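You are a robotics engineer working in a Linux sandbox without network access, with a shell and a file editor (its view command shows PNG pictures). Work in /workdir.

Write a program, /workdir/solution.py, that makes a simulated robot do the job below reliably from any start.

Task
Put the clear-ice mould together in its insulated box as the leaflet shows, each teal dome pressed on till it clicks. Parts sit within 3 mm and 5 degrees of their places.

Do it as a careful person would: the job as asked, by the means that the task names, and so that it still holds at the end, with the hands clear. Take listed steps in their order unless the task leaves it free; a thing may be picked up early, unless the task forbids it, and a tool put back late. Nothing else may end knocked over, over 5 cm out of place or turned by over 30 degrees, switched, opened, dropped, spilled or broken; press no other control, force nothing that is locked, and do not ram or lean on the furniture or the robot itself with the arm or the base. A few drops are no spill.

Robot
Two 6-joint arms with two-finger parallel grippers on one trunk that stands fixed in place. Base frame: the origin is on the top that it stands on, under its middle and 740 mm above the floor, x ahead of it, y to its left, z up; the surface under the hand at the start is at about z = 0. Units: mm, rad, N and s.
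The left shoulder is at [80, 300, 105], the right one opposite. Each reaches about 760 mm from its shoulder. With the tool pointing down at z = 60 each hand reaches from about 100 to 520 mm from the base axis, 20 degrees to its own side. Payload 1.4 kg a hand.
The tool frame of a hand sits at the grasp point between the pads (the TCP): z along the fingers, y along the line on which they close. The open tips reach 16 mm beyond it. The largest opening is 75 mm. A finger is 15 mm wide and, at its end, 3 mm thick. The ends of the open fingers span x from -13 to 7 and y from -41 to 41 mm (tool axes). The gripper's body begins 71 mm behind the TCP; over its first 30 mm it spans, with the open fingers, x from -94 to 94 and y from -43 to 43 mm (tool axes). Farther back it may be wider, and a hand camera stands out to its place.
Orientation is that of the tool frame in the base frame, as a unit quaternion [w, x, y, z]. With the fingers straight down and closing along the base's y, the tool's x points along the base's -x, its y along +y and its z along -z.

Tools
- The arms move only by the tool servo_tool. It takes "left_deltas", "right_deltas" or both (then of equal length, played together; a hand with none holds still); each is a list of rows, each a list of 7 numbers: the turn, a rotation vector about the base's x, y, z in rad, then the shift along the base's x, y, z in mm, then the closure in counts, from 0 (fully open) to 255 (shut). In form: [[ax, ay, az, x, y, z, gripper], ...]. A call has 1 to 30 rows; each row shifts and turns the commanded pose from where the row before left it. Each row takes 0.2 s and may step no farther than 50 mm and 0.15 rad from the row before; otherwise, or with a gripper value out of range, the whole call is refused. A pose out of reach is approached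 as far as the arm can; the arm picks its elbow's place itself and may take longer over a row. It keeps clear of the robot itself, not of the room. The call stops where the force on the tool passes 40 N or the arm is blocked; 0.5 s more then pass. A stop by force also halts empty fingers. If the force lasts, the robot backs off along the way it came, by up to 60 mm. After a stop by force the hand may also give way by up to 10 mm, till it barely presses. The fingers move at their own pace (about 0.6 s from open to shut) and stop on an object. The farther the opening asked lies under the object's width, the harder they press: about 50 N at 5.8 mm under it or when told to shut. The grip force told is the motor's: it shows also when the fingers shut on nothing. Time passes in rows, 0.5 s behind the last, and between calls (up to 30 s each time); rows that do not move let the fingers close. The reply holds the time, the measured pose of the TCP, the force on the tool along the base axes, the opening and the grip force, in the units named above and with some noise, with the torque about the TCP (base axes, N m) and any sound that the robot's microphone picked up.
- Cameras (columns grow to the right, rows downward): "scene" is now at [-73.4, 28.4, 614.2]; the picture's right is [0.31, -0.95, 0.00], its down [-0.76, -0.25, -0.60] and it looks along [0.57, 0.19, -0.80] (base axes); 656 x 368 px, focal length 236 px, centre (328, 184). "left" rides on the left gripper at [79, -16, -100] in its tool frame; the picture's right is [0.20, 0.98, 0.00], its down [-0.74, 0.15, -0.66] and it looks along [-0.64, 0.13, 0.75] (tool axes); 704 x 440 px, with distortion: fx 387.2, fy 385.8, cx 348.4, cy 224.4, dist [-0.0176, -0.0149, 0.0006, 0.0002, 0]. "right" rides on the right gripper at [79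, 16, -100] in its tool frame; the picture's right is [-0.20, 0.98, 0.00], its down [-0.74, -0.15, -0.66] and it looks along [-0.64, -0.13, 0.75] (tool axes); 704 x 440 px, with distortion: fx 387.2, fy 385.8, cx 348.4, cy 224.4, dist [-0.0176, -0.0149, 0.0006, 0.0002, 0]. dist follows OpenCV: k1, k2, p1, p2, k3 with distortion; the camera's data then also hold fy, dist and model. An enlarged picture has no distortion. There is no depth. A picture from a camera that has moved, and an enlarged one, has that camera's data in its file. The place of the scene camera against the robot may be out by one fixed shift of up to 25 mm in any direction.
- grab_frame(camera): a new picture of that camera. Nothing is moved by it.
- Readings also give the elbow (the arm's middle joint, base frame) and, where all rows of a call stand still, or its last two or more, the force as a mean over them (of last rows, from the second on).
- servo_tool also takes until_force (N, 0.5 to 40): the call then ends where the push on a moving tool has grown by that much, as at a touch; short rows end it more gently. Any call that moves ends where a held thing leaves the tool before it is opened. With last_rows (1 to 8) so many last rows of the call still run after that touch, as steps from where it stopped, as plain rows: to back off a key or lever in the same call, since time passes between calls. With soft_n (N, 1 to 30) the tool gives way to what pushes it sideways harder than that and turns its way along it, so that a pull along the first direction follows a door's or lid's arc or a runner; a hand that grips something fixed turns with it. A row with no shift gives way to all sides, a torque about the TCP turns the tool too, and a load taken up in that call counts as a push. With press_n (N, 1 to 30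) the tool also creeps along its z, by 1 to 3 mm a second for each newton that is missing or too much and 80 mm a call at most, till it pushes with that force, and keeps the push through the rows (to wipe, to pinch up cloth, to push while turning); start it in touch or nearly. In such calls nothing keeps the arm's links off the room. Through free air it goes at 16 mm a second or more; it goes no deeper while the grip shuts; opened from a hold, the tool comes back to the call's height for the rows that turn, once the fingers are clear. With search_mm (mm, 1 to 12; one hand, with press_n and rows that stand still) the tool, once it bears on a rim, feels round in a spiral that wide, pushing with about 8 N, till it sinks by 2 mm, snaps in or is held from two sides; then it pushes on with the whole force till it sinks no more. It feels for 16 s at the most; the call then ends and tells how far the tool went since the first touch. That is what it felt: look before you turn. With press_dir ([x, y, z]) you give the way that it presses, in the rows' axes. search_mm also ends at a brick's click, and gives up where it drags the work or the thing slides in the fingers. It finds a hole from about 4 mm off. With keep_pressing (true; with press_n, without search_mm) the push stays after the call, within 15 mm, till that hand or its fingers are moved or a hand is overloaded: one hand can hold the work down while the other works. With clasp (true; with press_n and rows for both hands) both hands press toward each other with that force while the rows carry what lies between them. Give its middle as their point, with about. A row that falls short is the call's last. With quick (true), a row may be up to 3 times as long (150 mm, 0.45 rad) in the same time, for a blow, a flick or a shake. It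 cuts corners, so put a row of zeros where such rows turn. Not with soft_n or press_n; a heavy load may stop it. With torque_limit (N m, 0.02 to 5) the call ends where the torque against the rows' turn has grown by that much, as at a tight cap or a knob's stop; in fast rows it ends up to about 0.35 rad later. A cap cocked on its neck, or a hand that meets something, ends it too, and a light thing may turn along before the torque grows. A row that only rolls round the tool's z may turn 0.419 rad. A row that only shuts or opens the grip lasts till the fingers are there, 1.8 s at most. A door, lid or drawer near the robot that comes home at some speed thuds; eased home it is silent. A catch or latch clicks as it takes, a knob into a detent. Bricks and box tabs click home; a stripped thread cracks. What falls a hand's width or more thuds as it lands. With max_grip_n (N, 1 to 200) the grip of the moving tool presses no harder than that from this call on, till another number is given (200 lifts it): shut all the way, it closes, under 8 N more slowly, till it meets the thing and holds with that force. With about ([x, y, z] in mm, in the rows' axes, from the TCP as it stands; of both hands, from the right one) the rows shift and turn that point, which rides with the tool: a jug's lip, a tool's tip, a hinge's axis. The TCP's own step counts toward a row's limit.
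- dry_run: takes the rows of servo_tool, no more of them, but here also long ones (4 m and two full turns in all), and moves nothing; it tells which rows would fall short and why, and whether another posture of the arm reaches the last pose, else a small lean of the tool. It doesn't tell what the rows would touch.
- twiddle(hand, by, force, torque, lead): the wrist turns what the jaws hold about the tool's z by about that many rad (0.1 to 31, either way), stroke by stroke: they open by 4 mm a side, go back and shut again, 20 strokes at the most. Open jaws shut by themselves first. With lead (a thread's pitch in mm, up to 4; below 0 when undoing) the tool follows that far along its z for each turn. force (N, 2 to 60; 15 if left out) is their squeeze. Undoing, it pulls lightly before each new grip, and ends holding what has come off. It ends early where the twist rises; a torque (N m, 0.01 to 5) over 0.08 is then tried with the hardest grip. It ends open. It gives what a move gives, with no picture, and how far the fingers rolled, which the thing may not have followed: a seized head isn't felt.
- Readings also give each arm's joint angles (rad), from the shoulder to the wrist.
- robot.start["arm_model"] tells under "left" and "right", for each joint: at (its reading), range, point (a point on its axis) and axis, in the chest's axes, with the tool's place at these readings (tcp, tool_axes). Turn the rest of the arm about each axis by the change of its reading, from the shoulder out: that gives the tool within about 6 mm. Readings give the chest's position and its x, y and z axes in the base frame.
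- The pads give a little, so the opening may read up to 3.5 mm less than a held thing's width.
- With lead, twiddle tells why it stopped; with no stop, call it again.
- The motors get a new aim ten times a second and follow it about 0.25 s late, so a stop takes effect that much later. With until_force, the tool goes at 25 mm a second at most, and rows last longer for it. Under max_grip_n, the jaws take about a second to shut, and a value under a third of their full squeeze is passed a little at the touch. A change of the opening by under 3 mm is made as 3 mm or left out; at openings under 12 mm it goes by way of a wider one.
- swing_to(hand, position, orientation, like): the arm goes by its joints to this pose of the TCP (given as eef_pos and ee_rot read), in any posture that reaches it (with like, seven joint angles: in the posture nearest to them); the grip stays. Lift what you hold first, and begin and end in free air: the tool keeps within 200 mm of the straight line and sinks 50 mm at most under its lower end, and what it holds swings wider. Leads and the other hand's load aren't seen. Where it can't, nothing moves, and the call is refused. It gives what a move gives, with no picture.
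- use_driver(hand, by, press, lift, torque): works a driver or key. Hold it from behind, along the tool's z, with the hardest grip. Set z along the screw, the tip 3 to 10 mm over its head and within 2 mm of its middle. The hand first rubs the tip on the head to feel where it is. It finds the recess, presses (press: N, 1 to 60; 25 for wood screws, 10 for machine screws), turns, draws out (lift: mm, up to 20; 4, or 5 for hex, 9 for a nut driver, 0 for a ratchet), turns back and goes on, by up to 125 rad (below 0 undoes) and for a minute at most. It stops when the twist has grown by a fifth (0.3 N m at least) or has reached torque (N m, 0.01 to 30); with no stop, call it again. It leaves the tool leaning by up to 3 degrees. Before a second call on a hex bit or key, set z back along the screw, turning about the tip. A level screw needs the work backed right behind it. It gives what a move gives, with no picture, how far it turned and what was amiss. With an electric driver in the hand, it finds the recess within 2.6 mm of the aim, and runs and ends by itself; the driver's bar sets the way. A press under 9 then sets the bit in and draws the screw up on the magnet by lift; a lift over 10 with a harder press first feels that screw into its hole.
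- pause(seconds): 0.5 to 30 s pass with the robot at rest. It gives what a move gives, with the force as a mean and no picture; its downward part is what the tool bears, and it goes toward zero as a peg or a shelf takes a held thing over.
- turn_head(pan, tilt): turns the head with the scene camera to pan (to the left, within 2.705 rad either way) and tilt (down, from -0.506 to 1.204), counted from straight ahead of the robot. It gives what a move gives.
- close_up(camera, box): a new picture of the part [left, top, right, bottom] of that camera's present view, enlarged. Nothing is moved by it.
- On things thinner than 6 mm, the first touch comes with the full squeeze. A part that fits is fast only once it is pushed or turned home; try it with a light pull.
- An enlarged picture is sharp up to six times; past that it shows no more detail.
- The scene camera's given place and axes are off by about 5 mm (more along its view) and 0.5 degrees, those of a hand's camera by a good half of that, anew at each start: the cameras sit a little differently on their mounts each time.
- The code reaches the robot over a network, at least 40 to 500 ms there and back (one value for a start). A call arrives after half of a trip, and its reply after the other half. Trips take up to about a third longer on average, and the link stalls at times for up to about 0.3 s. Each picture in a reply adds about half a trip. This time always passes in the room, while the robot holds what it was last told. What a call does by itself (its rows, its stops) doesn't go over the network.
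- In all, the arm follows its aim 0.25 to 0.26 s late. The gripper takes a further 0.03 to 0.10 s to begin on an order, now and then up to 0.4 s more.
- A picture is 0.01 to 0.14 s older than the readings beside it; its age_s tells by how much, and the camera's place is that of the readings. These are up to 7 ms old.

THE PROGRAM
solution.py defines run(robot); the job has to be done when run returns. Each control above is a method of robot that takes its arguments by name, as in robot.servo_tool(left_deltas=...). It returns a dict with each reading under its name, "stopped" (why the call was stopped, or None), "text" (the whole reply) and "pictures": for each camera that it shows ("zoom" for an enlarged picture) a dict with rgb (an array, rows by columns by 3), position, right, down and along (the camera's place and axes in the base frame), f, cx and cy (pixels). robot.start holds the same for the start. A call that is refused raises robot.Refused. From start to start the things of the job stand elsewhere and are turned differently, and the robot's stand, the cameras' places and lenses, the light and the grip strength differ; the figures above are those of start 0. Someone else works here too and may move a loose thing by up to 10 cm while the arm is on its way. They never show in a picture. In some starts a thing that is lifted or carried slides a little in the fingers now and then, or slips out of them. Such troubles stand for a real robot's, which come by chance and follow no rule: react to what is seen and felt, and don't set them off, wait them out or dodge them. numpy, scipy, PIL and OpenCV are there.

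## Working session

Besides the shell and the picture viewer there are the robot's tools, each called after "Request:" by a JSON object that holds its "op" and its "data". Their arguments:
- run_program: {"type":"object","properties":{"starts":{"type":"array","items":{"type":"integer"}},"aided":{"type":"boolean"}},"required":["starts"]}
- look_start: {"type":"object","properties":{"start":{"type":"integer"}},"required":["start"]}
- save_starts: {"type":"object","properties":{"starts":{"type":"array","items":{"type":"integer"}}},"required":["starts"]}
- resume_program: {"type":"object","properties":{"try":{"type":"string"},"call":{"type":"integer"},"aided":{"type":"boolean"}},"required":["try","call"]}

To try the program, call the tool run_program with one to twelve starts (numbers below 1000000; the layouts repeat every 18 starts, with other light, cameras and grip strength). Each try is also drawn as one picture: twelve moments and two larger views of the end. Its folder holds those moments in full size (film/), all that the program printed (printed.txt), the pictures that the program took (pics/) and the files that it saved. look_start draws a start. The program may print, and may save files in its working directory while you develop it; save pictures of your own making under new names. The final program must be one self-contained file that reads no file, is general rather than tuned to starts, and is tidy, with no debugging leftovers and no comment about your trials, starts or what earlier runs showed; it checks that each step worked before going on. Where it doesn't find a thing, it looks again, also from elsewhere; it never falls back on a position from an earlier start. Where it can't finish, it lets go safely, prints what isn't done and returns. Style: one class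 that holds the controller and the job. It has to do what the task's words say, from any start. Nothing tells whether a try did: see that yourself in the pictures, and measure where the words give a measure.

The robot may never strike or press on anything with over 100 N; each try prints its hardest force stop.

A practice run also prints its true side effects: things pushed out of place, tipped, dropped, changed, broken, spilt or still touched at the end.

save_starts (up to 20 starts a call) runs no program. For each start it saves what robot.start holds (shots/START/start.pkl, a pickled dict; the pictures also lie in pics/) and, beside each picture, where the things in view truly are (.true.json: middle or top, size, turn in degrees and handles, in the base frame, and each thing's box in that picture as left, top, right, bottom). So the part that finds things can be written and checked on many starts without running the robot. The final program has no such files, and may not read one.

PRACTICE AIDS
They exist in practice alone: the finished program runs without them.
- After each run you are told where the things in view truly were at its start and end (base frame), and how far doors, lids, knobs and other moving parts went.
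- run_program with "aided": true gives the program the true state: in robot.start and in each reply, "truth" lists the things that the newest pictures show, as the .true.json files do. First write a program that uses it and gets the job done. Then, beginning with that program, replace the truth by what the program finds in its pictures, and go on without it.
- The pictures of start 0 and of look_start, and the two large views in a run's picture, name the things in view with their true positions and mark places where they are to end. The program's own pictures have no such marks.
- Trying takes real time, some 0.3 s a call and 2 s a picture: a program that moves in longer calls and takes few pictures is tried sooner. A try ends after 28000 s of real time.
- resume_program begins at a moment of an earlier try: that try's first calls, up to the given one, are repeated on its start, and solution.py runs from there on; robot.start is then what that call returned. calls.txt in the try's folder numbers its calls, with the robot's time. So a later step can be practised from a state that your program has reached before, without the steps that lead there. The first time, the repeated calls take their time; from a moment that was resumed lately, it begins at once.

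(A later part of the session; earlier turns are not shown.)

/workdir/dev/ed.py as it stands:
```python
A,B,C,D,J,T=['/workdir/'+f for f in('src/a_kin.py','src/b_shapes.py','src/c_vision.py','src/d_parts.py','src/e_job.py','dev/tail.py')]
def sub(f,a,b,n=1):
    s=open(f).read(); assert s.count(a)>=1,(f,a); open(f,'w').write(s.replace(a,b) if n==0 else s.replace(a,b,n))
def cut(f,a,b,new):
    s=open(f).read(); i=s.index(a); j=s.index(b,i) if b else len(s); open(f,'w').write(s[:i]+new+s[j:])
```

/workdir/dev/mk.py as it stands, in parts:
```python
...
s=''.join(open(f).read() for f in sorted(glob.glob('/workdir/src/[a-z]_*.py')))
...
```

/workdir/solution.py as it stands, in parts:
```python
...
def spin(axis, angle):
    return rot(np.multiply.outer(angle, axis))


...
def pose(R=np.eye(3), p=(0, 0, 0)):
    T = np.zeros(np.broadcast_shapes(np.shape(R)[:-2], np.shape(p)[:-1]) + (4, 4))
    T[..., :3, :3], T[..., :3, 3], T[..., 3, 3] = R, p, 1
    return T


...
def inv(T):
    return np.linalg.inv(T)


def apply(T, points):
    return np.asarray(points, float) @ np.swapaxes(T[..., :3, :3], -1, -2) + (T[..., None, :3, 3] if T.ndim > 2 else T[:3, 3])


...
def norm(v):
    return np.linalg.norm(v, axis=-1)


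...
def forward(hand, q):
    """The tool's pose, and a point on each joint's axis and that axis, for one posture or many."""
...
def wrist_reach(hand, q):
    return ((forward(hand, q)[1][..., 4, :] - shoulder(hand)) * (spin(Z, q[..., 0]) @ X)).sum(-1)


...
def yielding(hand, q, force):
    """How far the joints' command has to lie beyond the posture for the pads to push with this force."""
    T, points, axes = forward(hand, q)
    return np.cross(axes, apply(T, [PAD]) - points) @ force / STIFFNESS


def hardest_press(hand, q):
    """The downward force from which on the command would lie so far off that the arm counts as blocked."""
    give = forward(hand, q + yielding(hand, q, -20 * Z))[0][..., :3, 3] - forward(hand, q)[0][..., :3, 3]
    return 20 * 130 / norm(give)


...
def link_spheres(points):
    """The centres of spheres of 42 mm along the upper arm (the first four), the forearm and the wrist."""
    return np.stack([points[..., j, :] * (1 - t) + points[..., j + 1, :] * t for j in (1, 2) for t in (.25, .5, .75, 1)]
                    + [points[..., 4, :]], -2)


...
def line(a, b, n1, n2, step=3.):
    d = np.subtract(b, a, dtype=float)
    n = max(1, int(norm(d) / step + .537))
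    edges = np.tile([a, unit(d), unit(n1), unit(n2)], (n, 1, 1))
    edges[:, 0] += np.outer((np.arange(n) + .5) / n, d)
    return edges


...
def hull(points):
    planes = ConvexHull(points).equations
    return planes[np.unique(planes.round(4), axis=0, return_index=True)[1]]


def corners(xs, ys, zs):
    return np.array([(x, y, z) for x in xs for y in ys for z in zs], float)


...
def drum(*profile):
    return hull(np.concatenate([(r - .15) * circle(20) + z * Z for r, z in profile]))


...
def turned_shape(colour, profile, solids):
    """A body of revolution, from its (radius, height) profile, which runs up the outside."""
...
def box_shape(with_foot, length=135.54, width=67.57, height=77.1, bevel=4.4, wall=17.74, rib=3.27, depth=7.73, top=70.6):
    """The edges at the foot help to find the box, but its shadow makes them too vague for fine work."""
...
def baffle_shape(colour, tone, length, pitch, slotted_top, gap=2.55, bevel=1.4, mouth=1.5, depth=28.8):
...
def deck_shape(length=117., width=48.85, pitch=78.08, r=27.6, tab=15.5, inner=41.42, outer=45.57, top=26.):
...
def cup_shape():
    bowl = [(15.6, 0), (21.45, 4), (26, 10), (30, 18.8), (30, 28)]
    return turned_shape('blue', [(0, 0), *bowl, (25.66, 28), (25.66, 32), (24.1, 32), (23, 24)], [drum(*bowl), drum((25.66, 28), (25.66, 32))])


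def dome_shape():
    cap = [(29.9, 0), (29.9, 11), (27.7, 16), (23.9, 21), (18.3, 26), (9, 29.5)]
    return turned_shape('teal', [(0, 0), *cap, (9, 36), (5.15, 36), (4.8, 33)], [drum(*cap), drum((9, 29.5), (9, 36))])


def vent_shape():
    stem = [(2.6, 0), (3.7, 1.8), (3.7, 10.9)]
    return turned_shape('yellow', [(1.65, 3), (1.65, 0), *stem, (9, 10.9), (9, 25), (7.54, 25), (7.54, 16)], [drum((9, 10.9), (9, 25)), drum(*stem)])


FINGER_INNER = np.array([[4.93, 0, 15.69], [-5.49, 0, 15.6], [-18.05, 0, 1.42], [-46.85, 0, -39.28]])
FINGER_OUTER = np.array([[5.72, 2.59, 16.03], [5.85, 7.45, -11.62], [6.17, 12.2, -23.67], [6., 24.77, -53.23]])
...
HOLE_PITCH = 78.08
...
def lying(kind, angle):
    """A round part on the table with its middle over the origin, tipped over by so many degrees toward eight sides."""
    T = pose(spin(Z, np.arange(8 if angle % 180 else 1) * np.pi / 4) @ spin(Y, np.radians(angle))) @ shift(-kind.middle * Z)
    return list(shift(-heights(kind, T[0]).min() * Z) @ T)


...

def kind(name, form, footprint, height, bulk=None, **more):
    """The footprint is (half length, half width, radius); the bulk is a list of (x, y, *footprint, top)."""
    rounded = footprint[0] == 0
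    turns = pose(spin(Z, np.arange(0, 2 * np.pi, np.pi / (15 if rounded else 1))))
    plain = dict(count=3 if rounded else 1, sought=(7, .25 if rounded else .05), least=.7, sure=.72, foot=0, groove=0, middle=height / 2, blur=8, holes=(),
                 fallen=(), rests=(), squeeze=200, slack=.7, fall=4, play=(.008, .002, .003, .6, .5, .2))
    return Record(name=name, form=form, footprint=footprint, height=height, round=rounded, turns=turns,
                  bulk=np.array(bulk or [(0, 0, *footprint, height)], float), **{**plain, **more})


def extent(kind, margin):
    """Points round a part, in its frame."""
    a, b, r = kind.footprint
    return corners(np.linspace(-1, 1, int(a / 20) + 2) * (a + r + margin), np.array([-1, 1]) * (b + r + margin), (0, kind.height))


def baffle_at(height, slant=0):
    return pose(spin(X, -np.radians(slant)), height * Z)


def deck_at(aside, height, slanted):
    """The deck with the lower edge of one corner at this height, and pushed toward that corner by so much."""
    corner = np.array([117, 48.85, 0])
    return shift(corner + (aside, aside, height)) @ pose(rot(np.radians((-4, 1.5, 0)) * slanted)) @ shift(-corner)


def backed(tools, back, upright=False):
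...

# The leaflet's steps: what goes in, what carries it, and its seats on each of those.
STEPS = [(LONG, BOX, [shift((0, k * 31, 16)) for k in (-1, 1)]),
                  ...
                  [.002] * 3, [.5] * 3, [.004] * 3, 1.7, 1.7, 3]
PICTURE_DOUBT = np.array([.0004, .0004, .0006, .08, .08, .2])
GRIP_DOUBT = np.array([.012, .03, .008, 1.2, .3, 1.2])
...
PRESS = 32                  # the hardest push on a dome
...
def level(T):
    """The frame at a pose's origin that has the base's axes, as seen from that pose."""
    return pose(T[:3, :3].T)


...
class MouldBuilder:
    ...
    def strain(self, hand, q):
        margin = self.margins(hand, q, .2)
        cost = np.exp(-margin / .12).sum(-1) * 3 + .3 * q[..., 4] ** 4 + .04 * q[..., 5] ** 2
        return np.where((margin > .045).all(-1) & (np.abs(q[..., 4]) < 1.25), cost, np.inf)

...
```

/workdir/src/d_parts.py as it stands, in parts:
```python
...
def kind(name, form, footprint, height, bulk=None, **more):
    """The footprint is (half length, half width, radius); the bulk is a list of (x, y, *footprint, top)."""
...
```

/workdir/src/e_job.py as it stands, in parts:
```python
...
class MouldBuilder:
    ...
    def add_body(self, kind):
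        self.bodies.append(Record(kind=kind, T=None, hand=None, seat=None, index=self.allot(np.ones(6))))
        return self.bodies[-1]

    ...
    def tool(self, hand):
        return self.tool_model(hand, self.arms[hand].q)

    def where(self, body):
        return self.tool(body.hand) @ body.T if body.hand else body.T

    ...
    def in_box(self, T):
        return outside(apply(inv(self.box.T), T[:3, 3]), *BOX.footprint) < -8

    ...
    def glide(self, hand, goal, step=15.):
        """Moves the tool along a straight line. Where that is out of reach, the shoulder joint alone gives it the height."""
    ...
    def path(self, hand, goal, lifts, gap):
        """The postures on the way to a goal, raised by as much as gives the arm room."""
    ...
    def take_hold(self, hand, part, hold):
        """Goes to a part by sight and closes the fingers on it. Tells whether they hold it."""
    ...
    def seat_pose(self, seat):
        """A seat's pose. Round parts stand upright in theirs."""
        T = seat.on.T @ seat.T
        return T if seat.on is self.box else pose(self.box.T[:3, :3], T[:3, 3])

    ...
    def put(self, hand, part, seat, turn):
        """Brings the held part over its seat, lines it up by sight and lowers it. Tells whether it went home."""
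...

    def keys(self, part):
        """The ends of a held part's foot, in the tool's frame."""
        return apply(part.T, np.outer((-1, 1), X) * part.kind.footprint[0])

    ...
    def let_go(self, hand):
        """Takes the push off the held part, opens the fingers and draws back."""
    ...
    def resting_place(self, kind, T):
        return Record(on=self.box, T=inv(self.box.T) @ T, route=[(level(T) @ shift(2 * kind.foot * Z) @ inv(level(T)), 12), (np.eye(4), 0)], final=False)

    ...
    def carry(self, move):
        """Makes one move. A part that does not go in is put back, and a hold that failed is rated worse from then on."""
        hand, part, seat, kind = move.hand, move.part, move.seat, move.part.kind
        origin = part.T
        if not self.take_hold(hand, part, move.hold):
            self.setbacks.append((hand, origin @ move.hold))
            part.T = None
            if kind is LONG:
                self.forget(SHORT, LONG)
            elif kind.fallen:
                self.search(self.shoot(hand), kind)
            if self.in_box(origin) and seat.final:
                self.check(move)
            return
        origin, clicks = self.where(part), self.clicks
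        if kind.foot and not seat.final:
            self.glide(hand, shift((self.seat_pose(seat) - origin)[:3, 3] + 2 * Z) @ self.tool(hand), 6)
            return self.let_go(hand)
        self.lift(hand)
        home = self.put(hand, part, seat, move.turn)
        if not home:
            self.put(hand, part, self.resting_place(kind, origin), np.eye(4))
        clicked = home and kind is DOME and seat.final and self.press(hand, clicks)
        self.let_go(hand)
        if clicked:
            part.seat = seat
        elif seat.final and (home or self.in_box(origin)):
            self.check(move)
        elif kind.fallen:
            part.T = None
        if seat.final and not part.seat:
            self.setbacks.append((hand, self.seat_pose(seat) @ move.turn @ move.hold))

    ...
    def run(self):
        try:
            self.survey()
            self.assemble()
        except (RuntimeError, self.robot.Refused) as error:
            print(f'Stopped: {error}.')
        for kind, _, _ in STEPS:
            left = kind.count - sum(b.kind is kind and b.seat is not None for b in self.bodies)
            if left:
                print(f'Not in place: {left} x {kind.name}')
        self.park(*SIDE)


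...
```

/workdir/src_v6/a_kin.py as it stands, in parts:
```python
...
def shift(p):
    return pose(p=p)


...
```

View /workdir/pics/m.png

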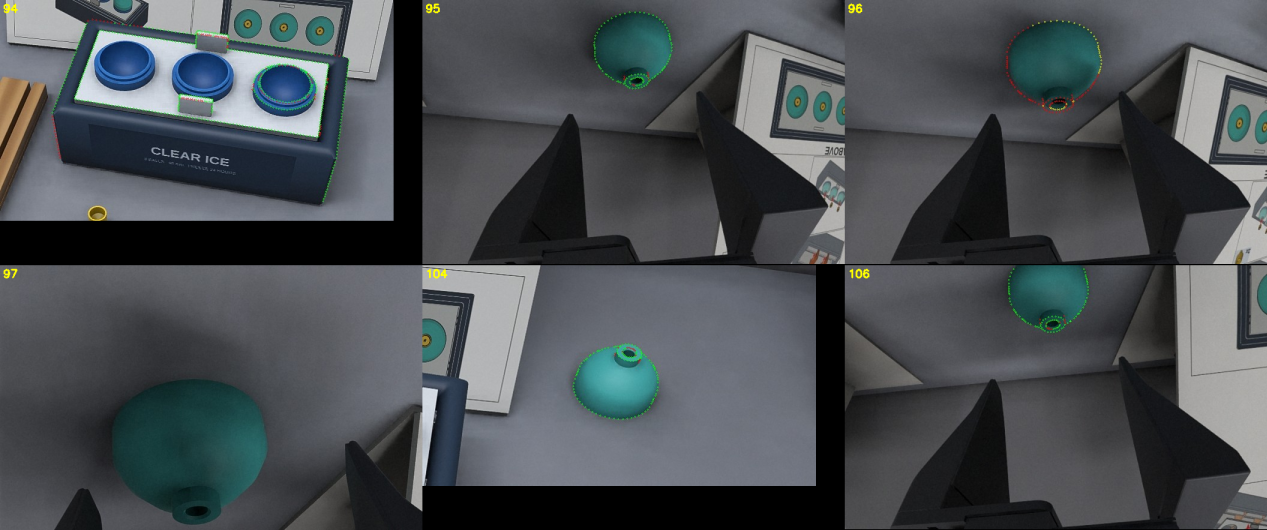

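```bash
cd /workdir; cat src/c_vision.py; cat dev/mk.py; awk 'length>150' src/*.py | wc -l; awk '{print length}' src/*.py | sort -n | tail -3
```

```text
# ---------------------------------------------------------------- pictures

COLOURS = {'light': (.33, .34, .33), 'teal': (-1, 1, 0), 'blue': (-.4, -.9, 1.3), 'yellow': (-.3, 1.2, -1.2), 'orange': (1.3, -1.6, 0)}


def picture(camera, data):
    axes = ortho(np.array([data['right'], data['down'], data['along']], float).T)
    return Record(camera=camera, rgb=data['rgb'], size=np.array(data['rgb'].shape[1::-1]), told=pose(axes, data['position']),
                  f=np.array([data['f'], data.get('fy', data['f'])]), centre=np.array([data['cx'], data['cy']]) - .5,
                  dist=np.array(data.get('dist', np.zeros(5))), planes={})


def plane(pic, colour):
    if colour not in pic.planes:
        pic.planes[colour] = cv2.GaussianBlur(pic.rgb.astype(np.float32) @ np.float32(COLOURS[colour]), (0, 0), .7)
    return pic.planes[colour]


def project(pic, points):
    x, y = np.moveaxis(points[..., :2] / np.maximum(points[..., 2:], 1), -1, 0)
    k1, k2, p1, p2, _ = pic.dist
    r2 = np.minimum(x * x + y * y, 2)
    gain = 1 + k1 * r2 + k2 * r2 * r2
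    bent = np.stack([x * gain + 2 * p1 * x * y + p2 * (r2 + 2 * x * x), y * gain + p1 * (r2 + 2 * y * y) + 2 * p2 * x * y], -1)
    return bent * pic.f + pic.centre


def in_view(pic, points, border=3):
    uv = project(pic, points)
    return (points[..., 2] > 20) & (uv > border).all(-1) & (uv < pic.size - 1 - border).all(-1)


def sample(image, uv):
    uv = uv.astype(np.float32)
    return cv2.remap(image, uv[..., 0], uv[..., 1], cv2.INTER_LINEAR, borderMode=cv2.BORDER_REPLICATE)


def trace(pic, form, T, cover):
    """The visible outline of a shape whose pose in the camera is T, thinned out evenly in the picture."""
    o = outline(form, inv(T)[:3, 3], pic.told[2, :3] @ T[:3, :3])
    C = apply(T, o.points)
    uv = project(pic, C)
    step = project(pic, apply(T, o.points + .2 * o.along)) - uv
    normal = unit(np.c_[step[:, 1], -step[:, 0]])
    normal *= -np.sign((normal * (project(pic, apply(T, o.points + .2 * o.inward)) - uv)).sum(1))[:, None]
    seen = o.seen & in_view(pic, C) & (norm(step) * C[:, 2] > .03 * pic.f[0])
    seen[seen] = ~hidden(C[seen], np.zeros(3), cover)
    i = np.flatnonzero(seen)
    i = i[np.sort(np.unique(np.c_[uv[i] // 3, np.round(normal[i] * 1.2)], axis=0, return_index=True)[1])]
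    return Record(index=i, points=o.points[i], uv=uv[i], normal=normal[i], tone=o.tone[i], weight=np.where(o.inner[i], .35, 1),
                  colour=np.where(o.crease[i], 'light', form.colour), sigma=np.hypot(.45, .12 * pic.f[0] / C[i, 2]))


def find_edges(pic, t, reach):
    """Adds to a trace the three best edges across each of its points."""
    offsets = np.arange(-reach - 1, reach + 1.01, .5)
    slope = np.zeros((len(t.uv), len(offsets)), np.float32)
    for colour in set(t.colour):
        k = t.colour == colour
        normal = t.normal[k, None]
        for side, way, _ in corners((-1.2, 0, 1.2), (-1, 1), (0,)):
            at = t.uv[k, None] + side * normal[..., ::-1] * (-1, 1) + (offsets + .6 * way)[:, None] * normal
            slope[k] -= way / 3.6 * sample(plane(pic, colour), at)
    slope = np.where(t.tone[:, None] == 0, np.abs(slope), slope * t.tone[:, None])
    a, b, c = slope[:, :-2], slope[:, 1:-1], slope[:, 2:]
    peak = np.where((b >= a) & (b > c) & (b > 1.6), b, 0)
    peak[peak < .2 * peak.max(1, keepdims=True)] = 0
    best = np.argsort(-peak, 1)[:, :3]
    t.strength, skew, curve = (np.take_along_axis(m, best, 1) for m in (peak, a - c, a - 2 * b + c))
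    t.found = offsets[1:-1][best] + .25 * skew / np.minimum(curve, -1e-6) * (t.strength > 0)


def misfit(pic, t, T, soft):
    """How far each point lies from its edge (px), its weight, and the derivative by a twist of the shape."""
    C = apply(T, t.points)
    error = ((project(pic, C) - t.uv) * t.normal).sum(1)[:, None] - t.found
    scale = np.hypot(soft, 2 * t.sigma)
    best = (np.sqrt(t.strength) / (1 + (error / scale[:, None]) ** 2)).argmax(1)[:, None]
    error, strength = (np.take_along_axis(m, best, 1)[:, 0] for m in (error, t.strength))
    weight = np.minimum(strength / 5, 1) / (1 + (1.6 * error / scale) ** 2) ** 2 / (t.sigma ** 2 + soft ** 2 / 4)
    t.hit = (strength > 0) & (np.abs(error) < 2.2 * t.sigma)
    m = t.normal * pic.f / C[:, 2:]
    G = np.c_[m, -(m * C[:, :2]).sum(1) / C[:, 2]] @ T[:3, :3]
    return error, weight, np.c_[np.cross(t.points, G), G]


def point_motion(pic, T, points, root):
    """How the points move in the picture with each of the twists in root."""
    uv = project(pic, apply(T, points))
    return np.stack([project(pic, apply(T @ twist(.01 * x), points)) - uv for x in root.T], -1) / .01


def coarse_guesses(pic, t, motion, count):
    """The best of many trial poses, laid out along the ways in which the outline is least certain."""
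    across = (motion * t.normal[..., None]).sum(1)
    _, spread, ways = np.linalg.svd(motion.reshape(-1, 6) / np.sqrt(len(across)), full_matrices=False)
    cell = max(2., spread[0] / 7, (spread[:3].prod() / 60) ** (1 / 3), (spread[:4].prod() / 40) ** (1 / 4))
    grids = [np.arange(-n, n + 1) * cell / s for s in spread[:4] for n in [int(3.3 * s / cell)]]
    trials = np.stack(np.meshgrid(*grids), -1).reshape(-1, 4)
    trials = trials[norm(trials) < 3.4] @ ways[:4]
    keep = np.arange(0, len(across), len(across) // 140 + 1)
    score = np.zeros(len(trials))
    for colour in set(t.colour[keep]):
        k = keep[t.colour[keep] == colour]
        image = cv2.GaussianBlur(plane(pic, colour), (0, 0), .45 * cell)
        slopes = np.dstack([cv2.Sobel(image, -1, 1, 0), cv2.Sobel(image, -1, 0, 1)]) * cell / 16
        for i in range(0, len(trials), 2000):
            at = t.uv[k, None] + np.einsum('pij,tj->pti', motion[k], trials[i:i + 2000])
            g = sample(slopes, at)
            size = norm(g)
            agree = -(g * t.normal[k, None]).sum(-1) / (size + 1e-6)
            agree = np.where(t.tone[k, None] == 0, np.abs(agree), np.maximum(agree * t.tone[k, None], 0))
            score[i:i + 2000] += (agree ** 6 * size / (size + 4) * ((at > 0) & (at < pic.size)).all(-1)).sum(0)
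    score *= 1 - .012 * norm(trials) ** 2
    guesses = []
    for _ in range(count):
        guesses.append(trials[score.argmax()])
        score[norm((trials - guesses[-1]) @ ways.T * spread) < 2.5 * cell] = 0
    return guesses, cell


def fit_outline(pic, form, T, covariance, cover):
    """Fits the pose T of a shape in the camera to the picture. The prior is the covariance of a twist of the shape.

    Returns the share of the outline that was found and, if any was, the twist and the information on it in units of the prior's root.
    """
    root = np.linalg.cholesky(covariance)
    t = trace(pic, form, T, cover)
    fits = [Record(share=0, hits=0, points=len(t.uv), u=np.zeros(6))]
    if len(t.uv) < 12:
        return fits[0]
    motion = point_motion(pic, T, t.points, root)
    doubt = np.sqrt((motion ** 2).sum() / len(t.uv))
    gain = max(1, np.sqrt(pic.f[0] / 400))
    guesses, first = [np.zeros(6)], 3 * doubt + 3
    if doubt > 2.5:
        guesses, cell = coarse_guesses(pic, t, motion, 3)
        first = 2.5 * cell + 2
    for u in guesses:
        for reach in [r for r in (first, first / 2) if r > 5 * gain] + [4 * gain, 2.5 * gain]:
            t = trace(pic, form, T @ twist(root @ u), cover)
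            if len(t.uv) < 12:
                break
            find_edges(pic, t, reach)
            for soft in reach * np.array([.6, .45, .3, .2, .1]) * (reach > 3 * gain):
                error, weight, J = misfit(pic, t, T @ twist(root @ u), soft)
                J, weight = J @ root, weight * min(.3, 50 / len(weight))
                information = np.eye(6) + J.T @ (weight[:, None] * J)
                u = u - np.linalg.solve(information, u + J.T @ (weight * error))
        if len(t.uv) >= 12 and t.hit.sum() >= 16 and u @ u < 30:
            fits.append(Record(share=np.average(t.hit, weights=t.weight), hits=t.hit.sum(), points=len(t.uv), u=u,
                               information=information - np.eye(6), root=root, trace=t))
    return max(fits, key=lambda fit: fit.hits * fit.share * (1 - .015 * fit.u @ fit.u))


def tints(pic):
    """Each pixel's log brightness and its tint, log(red / green) + i log(blue / green), both against the grey table's."""
    logs = np.log(pic.rgb.astype(np.float32) + 8)
    chroma = logs[..., 0] - logs[..., 1] + 1j * (logs[..., 2] - logs[..., 1])
    grey = (np.abs(chroma) < .15) & (pic.rgb[..., 1] > 70)
    grey.flat[0] = True
    return logs[..., 1] - np.median(logs[..., 1][grey]), chroma - chroma[grey].mean()


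def likeness(pic, tint):
    """How much each pixel has of a tint. The tint 0 is white."""
    light, chroma = tints(pic)
    if tint == 0:
        return np.clip((light - .15) / .25, 0, 1) * np.exp(-(np.abs(chroma) / .2) ** 2)
    ratio = chroma / tint
    return np.clip(np.minimum(ratio.real / .3 - 1, 5.5 - ratio.real / .4), 0, 1) * np.exp(-(ratio.imag * abs(tint) / .13) ** 2)


CELL = 10.
VOXELS = np.stack(np.meshgrid(np.arange(-100, 860, CELL), np.arange(-760, 860, CELL), np.arange(5, 150, CELL), indexing='ij'), -1)


def not_table(pic):
    """Marks the pixels that are darker, paler or more coloured than the table round them."""
    light, chroma = tints(pic)
    grey = (np.abs(chroma) < .15) & (np.abs(light) < .45)
    around = cv2.medianBlur(np.uint8(200 * light * grey + 128), 71) / 200 - .64
    return cv2.dilate(np.float32((light < -.55) | (light > np.minimum(around + .18, .3)) | (np.abs(chroma) > .25)), np.ones((2, 2)))


def carve(views):
    """The voxels that may be filled. A view is a picture, the camera's pose and the solids that are known to hide things."""
    voxels = VOXELS.reshape(len(VOXELS), -1, 3)
    points = [apply(inv(camera), voxels) for _, camera, _ in views]
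    seen = np.array([in_view(pic, p) for (pic, _, _), p in zip(views, points)])
    other = np.array([sample(not_table(pic), project(pic, p)) > .4 for (pic, _, _), p in zip(views, points)])
    doubtful = (seen & other).any(0)
    for shown, (_, camera, solids) in zip(seen, views):
        shown[doubtful] &= ~hidden(voxels[doubtful], camera[:3, 3], solids)
    return (seen.any(0) & (other | ~seen).all(0)).reshape(VOXELS.shape[:3])


def distance_field(filled):
    """The distance from the things that stand in the filled voxels. From above a flat thing can't be told from a tall
    one that hides as much of the table, so they are taken to be about half as tall as they might be."""
    heights = np.cumprod(filled, 2).sum(2)
    heights = np.minimum(heights, .45 * ndimage.maximum_filter(heights, 9))
    solid = np.arange(30) + .5 < heights[..., None]
    solid[0, 0, 0] = True
    return CELL * (ndimage.distance_transform_edt(~solid) - ndimage.distance_transform_edt(solid) + solid - .5)


def outside(xy, a, b, r):
    """The distance from a rectangle with the half sizes a and b, grown by r."""
    dx, dy = np.abs(xy[..., 0]) - a, np.abs(xy[..., 1]) - b
    return np.hypot(np.maximum(dx, 0), np.maximum(dy, 0)) + np.minimum(np.maximum(dx, dy), 0) - r


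def clearance(points, blocks):
    """The distance from the nearest of some upright blocks: rows of x, y, yaw, half length, half width, radius and top."""
    clear = np.full(points.shape[:-1], np.inf)
    for x, y, yaw, a, b, r, top in blocks:
        aside, above = outside((points[..., :2] - (x, y)) @ spin(Z, yaw)[:2, :2], a, b, r), points[..., 2] - top
        clear = np.minimum(clear, np.hypot(np.maximum(aside, 0), np.maximum(above, 0)) + np.minimum(np.maximum(aside, above), 0))
    return clear


def blobs(pic, camera, kind, count):
    """The likeliest poses of things of a kind, from their colour and size in a plan view. Their y points toward the robot."""
    cell = 3.
    grid = np.stack(np.meshgrid(np.arange(-60, 780, cell), np.arange(-640, 840, cell), [kind.foot + kind.middle]), -1)[:, :, 0]
    points = apply(inv(camera), grid)
    plan = sample(likeness(pic, kind.tint).astype(np.float32), project(pic, points)) * in_view(pic, points)
    a, b, r = kind.footprint
    n = int((np.hypot(a, b) + r + kind.blur + 12) / cell)
    patch = np.stack(np.meshgrid(*[np.arange(-n, n + 1) * cell] * 2), -1)
    yaws = np.arange(0, np.pi, np.pi / 30) if a else [0.]
    scores = []
    for yaw in yaws:
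        local = patch @ spin(Z, yaw)[:2, :2]
        d = outside(local, a, b, r)
        hole = np.any([norm(local - (x, 0)) < 25 for x in kind.holes] + [np.zeros(d.shape, bool)], 0)
        inner, outer = (d < 1.5) & ~hole, (d > kind.blur) & (d < kind.blur + 12) | hole
        scores.append(cv2.filter2D(plan, -1, np.float32(inner / inner.sum() - outer / outer.sum()), borderType=cv2.BORDER_CONSTANT))
    score, turn = np.max(scores, 0), np.argmax(scores, 0)
    found = []
    while len(found) < count and score.max() > .15:
        i = np.unravel_index(score.argmax(), score.shape)
        R = spin(Z, yaws[turn[i]])
        found.append(pose(R @ spin(Z, np.pi * (R[:, 1] @ grid[i] > 0)), (*grid[i][:2], kind.foot)))
        score[norm(grid - grid[i]) < .8 * a + 1.5 * r + 10] = 0
    return found
"""mk.py [stop=kind] [resume=path] [final]"""
import sys,glob,zlib,base64
o=dict(a.split('=') if '=' in a else (a,1) for a in sys.argv[1:])
s=''.join(open(f).read() for f in sorted(glob.glob('/workdir/src/[a-z]_*.py')))
if 'final' not in o:
    res=base64.b64encode(zlib.compress(open(o['resume'],'rb').read())).decode() if 'resume' in o else ''
    s+='\nSTOP=%r\nRESUME=%r\n'%(o.get('stop',''),res)+open('/workdir/dev/tail.py').read()
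    if 'extra' in o: s+=open(o['extra']).read()
compile(s,'solution.py','exec'); open('/workdir/solution.py','w').write(s)
8
159
160
171
```

```bash
cd /workdir/dev; cat > /tmp/e2.py <<'E'
import sys; sys.path.insert(0,'/workdir/dev')
from ed import *
sub(J,"""        origin, clicks = self.where(part), self.clicks
        if kind.foot and not seat.final:
            self.glide(hand, shift((self.seat_pose(seat) - origin)[:3, 3] + 2 * Z) @ self.tool(hand), 6)
""","""        part.origin, clicks = self.where(part), self.clicks
        if kind.foot and not seat.final:
            self.glide(hand, shift((self.seat_pose(seat) - part.origin)[:3, 3] + 2 * Z) @ self.tool(hand), 6)
""")
sub(J,"""        if not home:
            self.put(hand, part, self.resting_place(kind, origin), np.eye(4))
        clicked""","""        if not home:
            self.put_back(hand)
        clicked""")
sub(J,"elif seat.final and (home or self.in_box(origin)):","elif seat.final and (home or self.in_box(part.origin)):")
sub(J,"""        origin = part.T
        if not self.take_hold(hand, part, move.hold):
            self.setbacks.append((hand, origin @ move.hold))
""","""        part.origin = part.T
        if not self.take_hold(hand, part, move.hold):
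            self.setbacks.append((hand, part.origin @ move.hold))
""")
sub(J,"            if self.in_box(origin) and seat.final:\n","            if self.in_box(part.origin) and seat.final:\n")
sub(J,'''    def keys(self, part):
''','''    def put_back(self, hand):
        part = self.arms[hand].load
        self.put(hand, part, self.resting_place(part.kind, part.origin), np.eye(4))

    def keys(self, part):
''')
sub(J,"Record(kind=kind, T=None, hand=None, seat=None, index","Record(kind=kind, T=None, origin=None, hand=None, seat=None, index")
sub(J,"""        except (RuntimeError, self.robot.Refused) as error:
            print(f'Stopped: {error}.')
""","""        except (RuntimeError, np.linalg.LinAlgError, self.robot.Refused) as error:
            print(f'Stopped: {error}.')
        for hand in (hand for hand, arm in self.arms.items() if arm.load):
            with suppress(InterruptedError, np.linalg.LinAlgError, self.robot.Refused):
                self.put_back(hand)
            self.let_go(hand)
""")
E
python3 /tmp/e2.py; cd ..; awk 'length>140{print FILENAME":"FNR": "$0}' src/*.py
```

```text
src/b_shapes.py:77:         section = ((a - 1.1 * with_foot, 1.1 * with_foot, 0), (a, 0, height - bevel), (a - bevel, bevel, height), (a - wall + bevel, bevel, height),
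src/b_shapes.py:116:     return turned_shape('blue', [(0, 0), *bowl, (25.66, 28), (25.66, 32), (24.1, 32), (23, 24)], [drum(*bowl), drum((25.66, 28), (25.66, 32))])
src/b_shapes.py:126:     return turned_shape('yellow', [(1.65, 3), (1.65, 0), *stem, (9, 10.9), (9, 25), (7.54, 25), (7.54, 16)], [drum((9, 10.9), (9, 25)), drum(*stem)])
src/b_shapes.py:141:         edges += [line(.88 * a + .12 * b, .12 * a + .88 * b, -k * Y, np.cross(Y, b - a), norm(b - a) / 13) for a, b in zip(inner, inner[1:])]
src/b_shapes.py:149:     root = np.r_[FINGER_INNER[2:], FINGER_OUTER[1:], [[6, 0, -11.6], [6, 0, -64], [8, 34, -64], [-50, 20, -42], [-80, 0, -64], [-80, 30, -64]]]
src/d_parts.py:27:     plain = dict(count=3 if rounded else 1, sought=(7, .25 if rounded else .05), least=.7, sure=.72, foot=0, groove=0, middle=height / 2, blur=8, holes=(),
src/d_parts.py:54: # foot: its height as it is stored; groove: how far it may stand along that; width: between the pads; opening, release: of the fingers to take it and to let go;
src/d_parts.py:61: LONG = kind('long baffle', baffle_shape('light', 0, 117, 39.1, True), (117, 2, 0), 56, foot=6, groove=12, count=2, sought=(2, .015), least=.8,
src/d_parts.py:64: SHORT = kind('short baffle', baffle_shape('orange', 1, 49, 31, False), (49, 2, 0), 56, foot=6, count=2, sought=(14, .15), middle=38, tint=.85 - 1.05j, blur=30,
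src/d_parts.py:71: CUP = kind('cup', cup_shape(), (0, 0, 30), 32, middle=24, tint=-.8 + .5j, fallen=[180, 135, 100, 68, 35], rocks=True, rests=[(84, 0), (95, 0)],
src/d_parts.py:74: DOME = kind('dome', dome_shape(), (0, 0, 30), 36, middle=13, tint=-.79 - .07j, fallen=[138, 180, 100, 28], rocks=True, rests=[(40, 0), (52, 0), (138, 138)],
src/d_parts.py:79:             grips=np.r_[grips((0, 0, 19), tilts=(-120, 121)), grips((0, 0, 15), tilts=(123, 240))], width=18, opening=40, release=32, route=[(shift(0 * Z), 17)], slack=.5,
src/e_job.py:7: ARM_DOUBT = np.r_[[.015] * 3, .055, .035, .035, [.0012] * 6, [.0015] * 6, 0, .005, .005, .02, .02, 0, [.01] * 3, [6] * 3, [.02] * 3, [3] * 3,
src/e_job.py:165:                 solids += [hull(np.concatenate([c + corners(*[(-32, 32)] * 3) for c in centres[[i, j]]])) for i, j in ((0, 3), (3, 7), (7, 8))]
src/e_job.py:321:             rests = [shift(away * (kind.middle - apply(rest, kind.middle * Z)[2])) @ T @ rest for angle in kind.fallen for rest in lying(kind, angle)]
src/e_job.py:392:         for centre in np.r_[link_spheres(forward(other, self.arms[other].q)[1]), apply(self.tool(other), [(0, 0, -30), (50, 0, -100), (-44, 0, -90)])]:
src/e_job.py:426:                 strain = np.maximum(strain, self.strain(hand, q + yielding(hand, q, -12 * Z))) + np.maximum(PRESS - hardest_press(hand, q), 0) / 4
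src/e_job.py:508:             cost = pace @ (1 + 40 * crowding ** 2) + 1000 * np.maximum(crowding - .9, 0).sum() + 10 * np.maximum(110 - wrist_reach(hand, path), 0).sum()
src/e_job.py:717:         return Record(on=self.box, T=inv(self.box.T) @ T, route=[(level(T) @ shift(2 * kind.foot * Z) @ inv(level(T)), 12), (np.eye(4), 0)], final=False)
src/e_job.py:752:         shares = [(order[first], first, sum(min(moves[i, j].cost, 12) * (1 + .2 * (j == first)) for j, i in enumerate(order) if i < len(parts)))
```

```bash
cd /workdir/dev; cat > /tmp/e3.py <<'E'
import sys; sys.path.insert(0,'/workdir/dev')
from ed import *
sub(B,"""        section = ((a - 1.1 * with_foot, 1.1 * with_foot, 0), (a, 0, height - bevel), (a - bevel, bevel, height), (a - wall + bevel, bevel, height),
                   (a - wall + .8, 0, height - bevel), (a - wall + .8, 1.1, 0))
""","""        section = ((a - 1.1 * with_foot, 1.1 * with_foot, 0), (a, 0, height - bevel), (a - bevel, bevel, height),
                   (a - wall + bevel, bevel, height), (a - wall + .8, 0, height - bevel), (a - wall + .8, 1.1, 0))
""")
sub(B,"""    return turned_shape('blue', [(0, 0), *bowl, (25.66, 28), (25.66, 32), (24.1, 32), (23, 24)], [drum(*bowl), drum((25.66, 28), (25.66, 32))])
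""","""    collar = [(25.66, 28), (25.66, 32)]
    return turned_shape('blue', [(0, 0), *bowl, *collar, (24.1, 32), (23, 24)], [drum(*bowl), drum(*collar)])
""")
sub(B,"""    return turned_shape('yellow', [(1.65, 3), (1.65, 0), *stem, (9, 10.9), (9, 25), (7.54, 25), (7.54, 16)], [drum((9, 10.9), (9, 25)), drum(*stem)])
""","""    head = [(9, 10.9), (9, 25)]
    return turned_shape('yellow', [(1.65, 3), (1.65, 0), *stem, *head, (7.54, 25), (7.54, 16)], [drum(*head), drum(*stem)])
""")
sub(B,"""        edges += [line(.88 * a + .12 * b, .12 * a + .88 * b, -k * Y, np.cross(Y, b - a), norm(b - a) / 13) for a, b in zip(inner, inner[1:])]
        edges += [line(.85 * a + .15 * b, .15 * a + .85 * b, X, (-.6, k, 0), norm(b - a) / 14) for a, b in zip(outer, outer[1:])]
""","""        for a, b in zip(inner, inner[1:]):
            edges.append(line(.88 * a + .12 * b, .12 * a + .88 * b, -k * Y, np.cross(Y, b - a), norm(b - a) / 13))
        for a, b in zip(outer, outer[1:]):
            edges.append(line(.85 * a + .15 * b, .15 * a + .85 * b, X, (-.6, k, 0), norm(b - a) / 14))
""")
sub(B,"""    root = np.r_[FINGER_INNER[2:], FINGER_OUTER[1:], [[6, 0, -11.6], [6, 0, -64], [8, 34, -64], [-50, 20, -42], [-80, 0, -64], [-80, 30, -64]]]
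""","""    root = np.r_[FINGER_INNER[2:], FINGER_OUTER[1:],
                 [[6, 0, -11.6], [6, 0, -64], [8, 34, -64], [-50, 20, -42], [-80, 0, -64], [-80, 30, -64]]]
""")
cut(D,"def kind(name","def extent",'''def kind(name, form, footprint, height, bulk=None, **more):
    """Describes a kind of thing. The footprint is (half length, half width, radius); the bulk is a list of (x, y, *footprint, top)."""
    rounded = footprint[0] == 0
    plain = dict(
        count=3 if rounded else 1,
        turns=pose(spin(Z, np.arange(0, 2 * np.pi, np.pi / (15 if rounded else 1)))),       # those that leave it the same
        middle=height / 2,                      # the height at which its colour shows,
        blur=8,                                 # and how far that spreads in a plan view
        holes=(),
        foot=0,                                 # its height as it is stored,
        groove=0,                               # and how far it may stand along its groove there
        sought=(7, .25 if rounded else .05),    # the doubt about a first guess of its place and turn
        least=.7,                               # the share of its outline that has to be found,
        sure=.72,                               # and the share from which on it is taken to stand upright
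        fallen=(),                              # the angles at which it may lie on the table,
        rocks=False,                            # and whether it may also lie between them
        rests=(),                               # the angles at which it may be let go there, each with the one to which it then sinks
        squeeze=200,
        slack=.7,                               # how well it is lined up over its seat
        fall=4,                                 # from how far above the seat it finds its own way in
        play=(.008, .002, .003, .6, .5, .2))    # how far it may lie off the seat
    return Record(name=name, form=form, footprint=footprint, height=height, round=rounded,
                  bulk=np.array(bulk or [(0, 0, *footprint, height)], float), **{**plain, **more})


''')
cut(D,"# foot: its height","# The leaflet's steps",'''# width: between the pads; opening, release: of the fingers to take it and to let it go;
# route: its poses on the way in, against the seat, each with the height from which it is lined up and sunk there.
BOX = kind('box', box_shape(False), (135.5, 67.6, 0), 77.1, whole=box_shape(True), tint=-.17 + .16j, blur=30, sought=(15, .07),
           bulk=[(0, k * 58.7, 135.5, 8.9, 0, 77.1) for k in (-1, 1)] + [(k * 126.6, 0, 8.9, 67.6, 0, 77.1) for k in (-1, 1)])
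LONG = kind('long baffle', baffle_shape('light', 0, 117, 39.1, True), (117, 2, 0), 56,
            count=2, foot=6, groove=12, sought=(2, .015), least=.8,
            grips=grips((0, 0, 42), (-20, 0, 42), (20, 0, 42), (60, 0, 42)), width=4, opening=26, release=14,
            route=[(baffle_at(52, 4.5), 14), (baffle_at(26, 1.5), 0), (baffle_at(0), 0)])
SHORT = kind('short baffle', baffle_shape('orange', 1, 49, 31, False), (49, 2, 0), 56,
             count=2, foot=6, sought=(14, .15), middle=38, tint=.85 - 1.05j, blur=30,
             grips=grips((0, 0, 43), (15, 0, 43)), width=4, opening=26, release=16,
             route=[(baffle_at(53), 13), (baffle_at(22), 11), (baffle_at(0), 0)])
DECK = kind('deck', deck_shape(), (117, 48.9, 0), 26, middle=6, tint=0, blur=3, holes=(-HOLE_PITCH, 0, HOLE_PITCH),
            bulk=[(0, 0, 117, 48.9, 0, 6)] + [(0, k * 43.5, 15.5, 2.1, 0, 26) for k in (-1, 1)],
            grips=grips((0, 43.5, 17), turns=(0, np.pi)), width=4.1, opening=26, release=16,
            route=[(deck_at(-2, 1, 1), 11), (deck_at(6, 1, 1), 0), (deck_at(5, 0, 0), 0)], slack=.8, play=(.004, .002, .004, .8, .8, .3))
CUP = kind('cup', cup_shape(), (0, 0, 30), 32, middle=24, tint=-.8 + .5j,
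           fallen=[180, 135, 100, 68, 35], rocks=True, rests=[(84, 0), (95, 0)],
           grips=np.r_[grips((0, 0, 25.5)), grips((0, 0, 21.5), tilts=(90, 271))], width=60, opening=75, release=67, squeeze=25,
           route=[(shift(2.5 * Z), 14)], slack=.9, fall=8, play=(.008, .008, .001, 1, 1, .3))
DOME = kind('dome', dome_shape(), (0, 0, 30), 36, middle=13, tint=-.79 - .07j,
            fallen=[138, 180, 100, 28], rocks=True, rests=[(40, 0), (52, 0), (138, 138)],
            bulk=[(0, 0, 0, 0, 30, 18), (0, 0, 0, 0, 22, 28), (0, 0, 0, 0, 9, 36)],
            grips=np.r_[grips((0, 0, 11)), grips((0, 0, 6), tilts=(84, 277))], width=60, opening=75, release=67,
            route=[(shift(2 * Z), 11)], slack=.6, play=(.004, .004, .001, .2, .2, .3))
VENT = kind('vent', vent_shape(), (0, 0, 9), 25, middle=19, tint=.22 - 1.2j, sure=.9,
            fallen=[180, 90, 60], rests=[(112, 90), (64, 90)],
            grips=np.r_[grips((0, 0, 19), tilts=(-120, 121)), grips((0, 0, 15), tilts=(123, 240))],
            width=18, opening=40, release=32, squeeze=20,
            route=[(np.eye(4), 17)], slack=.5, fall=6, play=(.03, .03, .001, .6, .6, .3))

''')
cut(J,"ARM_DOUBT = ","PICTURE_DOUBT","""ARM_DOUBT = np.r_[[.015] * 3, .055, .035, .035, [.0012] * 6, [.0015] * 6, 0, .005, .005, .02, .02, 0,
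                  [.01] * 3, [6] * 3, [.02] * 3, [3] * 3, [.002] * 3, [.5] * 3, [.004] * 3, 1.7, 1.7, 3]
""")
sub(J,"""                solids += [hull(np.concatenate([c + corners(*[(-32, 32)] * 3) for c in centres[[i, j]]])) for i, j in ((0, 3), (3, 7), (7, 8))]
""","""                for ends in ([0, 3], [3, 7], [7, 8]):
                    solids.append(hull(np.concatenate([c + corners(*[(-32, 32)] * 3) for c in centres[ends]])))
""")
sub(J,"""            rests = [shift(away * (kind.middle - apply(rest, kind.middle * Z)[2])) @ T @ rest for angle in kind.fallen for rest in lying(kind, angle)]
""","""            rests = [shift(away * (kind.middle - apply(rest, kind.middle * Z)[2])) @ T @ rest
                     for angle in kind.fallen for rest in lying(kind, angle)]
""")
sub(J,"""        for centre in np.r_[link_spheres(forward(other, self.arms[other].q)[1]), apply(self.tool(other), [(0, 0, -30), (50, 0, -100), (-44, 0, -90)])]:
""","""        other_gripper = apply(self.tool(other), [(0, 0, -30), (50, 0, -100), (-44, 0, -90)])
        for centre in np.r_[link_spheres(forward(other, self.arms[other].q)[1]), other_gripper]:
""")
sub(J,"""                strain = np.maximum(strain, self.strain(hand, q + yielding(hand, q, -12 * Z))) + np.maximum(PRESS - hardest_press(hand, q), 0) / 4
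""","""                strain = np.maximum(strain, self.strain(hand, q + yielding(hand, q, -12 * Z)))
                strain += np.maximum(PRESS - hardest_press(hand, q), 0) / 4
""")
sub(J,"""            cost = pace @ (1 + 40 * crowding ** 2) + 1000 * np.maximum(crowding - .9, 0).sum() + 10 * np.maximum(110 - wrist_reach(hand, path), 0).sum()
""","""            cost = pace @ (1 + 40 * crowding ** 2) + 1000 * np.maximum(crowding - .9, 0).sum()
            cost += 10 * np.maximum(110 - wrist_reach(hand, path), 0).sum()
""")
sub(J,"""        return Record(on=self.box, T=inv(self.box.T) @ T, route=[(level(T) @ shift(2 * kind.foot * Z) @ inv(level(T)), 12), (np.eye(4), 0)], final=False)
""","""        above = level(T) @ shift(2 * kind.foot * Z) @ inv(level(T))
        return Record(on=self.box, T=inv(self.box.T) @ T, route=[(above, 12), (np.eye(4), 0)], final=False)
""")
sub(J,"""        shares = [(order[first], first, sum(min(moves[i, j].cost, 12) * (1 + .2 * (j == first)) for j, i in enumerate(order) if i < len(parts)))
                  for order in permutations(range(max(len(parts), len(seats))), len(seats)) if order[first] < len(parts)]
        ranked = [s[:2] for s in sorted(shares, key=lambda s: s[2])] + sorted(moves, key=lambda pair: moves[pair].cost)
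""","""
        def burden(order):
            return sum(min(moves[i, j].cost, 12) * (1 + .2 * (j == first)) for j, i in enumerate(order) if i < len(parts))

        orders = [order for order in permutations(range(max(len(parts), len(seats))), len(seats)) if order[first] < len(parts)]
        ranked = [(order[first], first) for order in sorted(orders, key=burden)] + sorted(moves, key=lambda pair: moves[pair].cost)
""")
E
python3 /tmp/e3.py; cd ..; awk 'length>140{print FILENAME":"FNR": "$0}' src/*.py; python3 dev/mk.py final; python3 -m pyflakes solution.py 2>&1 | head; cd dev; time python3 p6.py 024_start83 024_start79 024_start81 024_start75 024_start84
```

```text
python3.13: No module named pyflakes
024_start83 444 vent right 6 12.8 187.4 -221.2 => right 6 11.8 187.4 -221.2 detour
024_start83 475 vent left 4 10.3 321.7 107.1 => left 31 4.1 321.7 107.1 
024_start83 511 vent left 4 10.9 290.0 162.3 => left 27 4.7 290.0 162.3 
024_start83 541 vent left 36 10.8 120.6 -155.0 => right 27 5.1 151.3 14.7 
024_start83 568 vent left 3 10.7 288.7 150.4 => right 27 5.1 151.3 14.7 Traceback (most recent call last):
  File "/workdir/dev/p6.py", line 20, in <module>
    if old.groups()[1:3]!=new[:2] or abs(float(old[4])-p.cost)>.5: print(run,n,*old.groups(),'=>',*new,'' if p.seat.final else 'detour',flush=True)
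       ^^^^^^^^^^
AttributeError: 'NoneType' object has no attribute 'groups'

real	0m38.402s
user	0m38.438s
sys	0m0.124s
```

```bash
cd /workdir; cp -r src src_v7; python3 dev/mk.py
```

```text
(no output)
```

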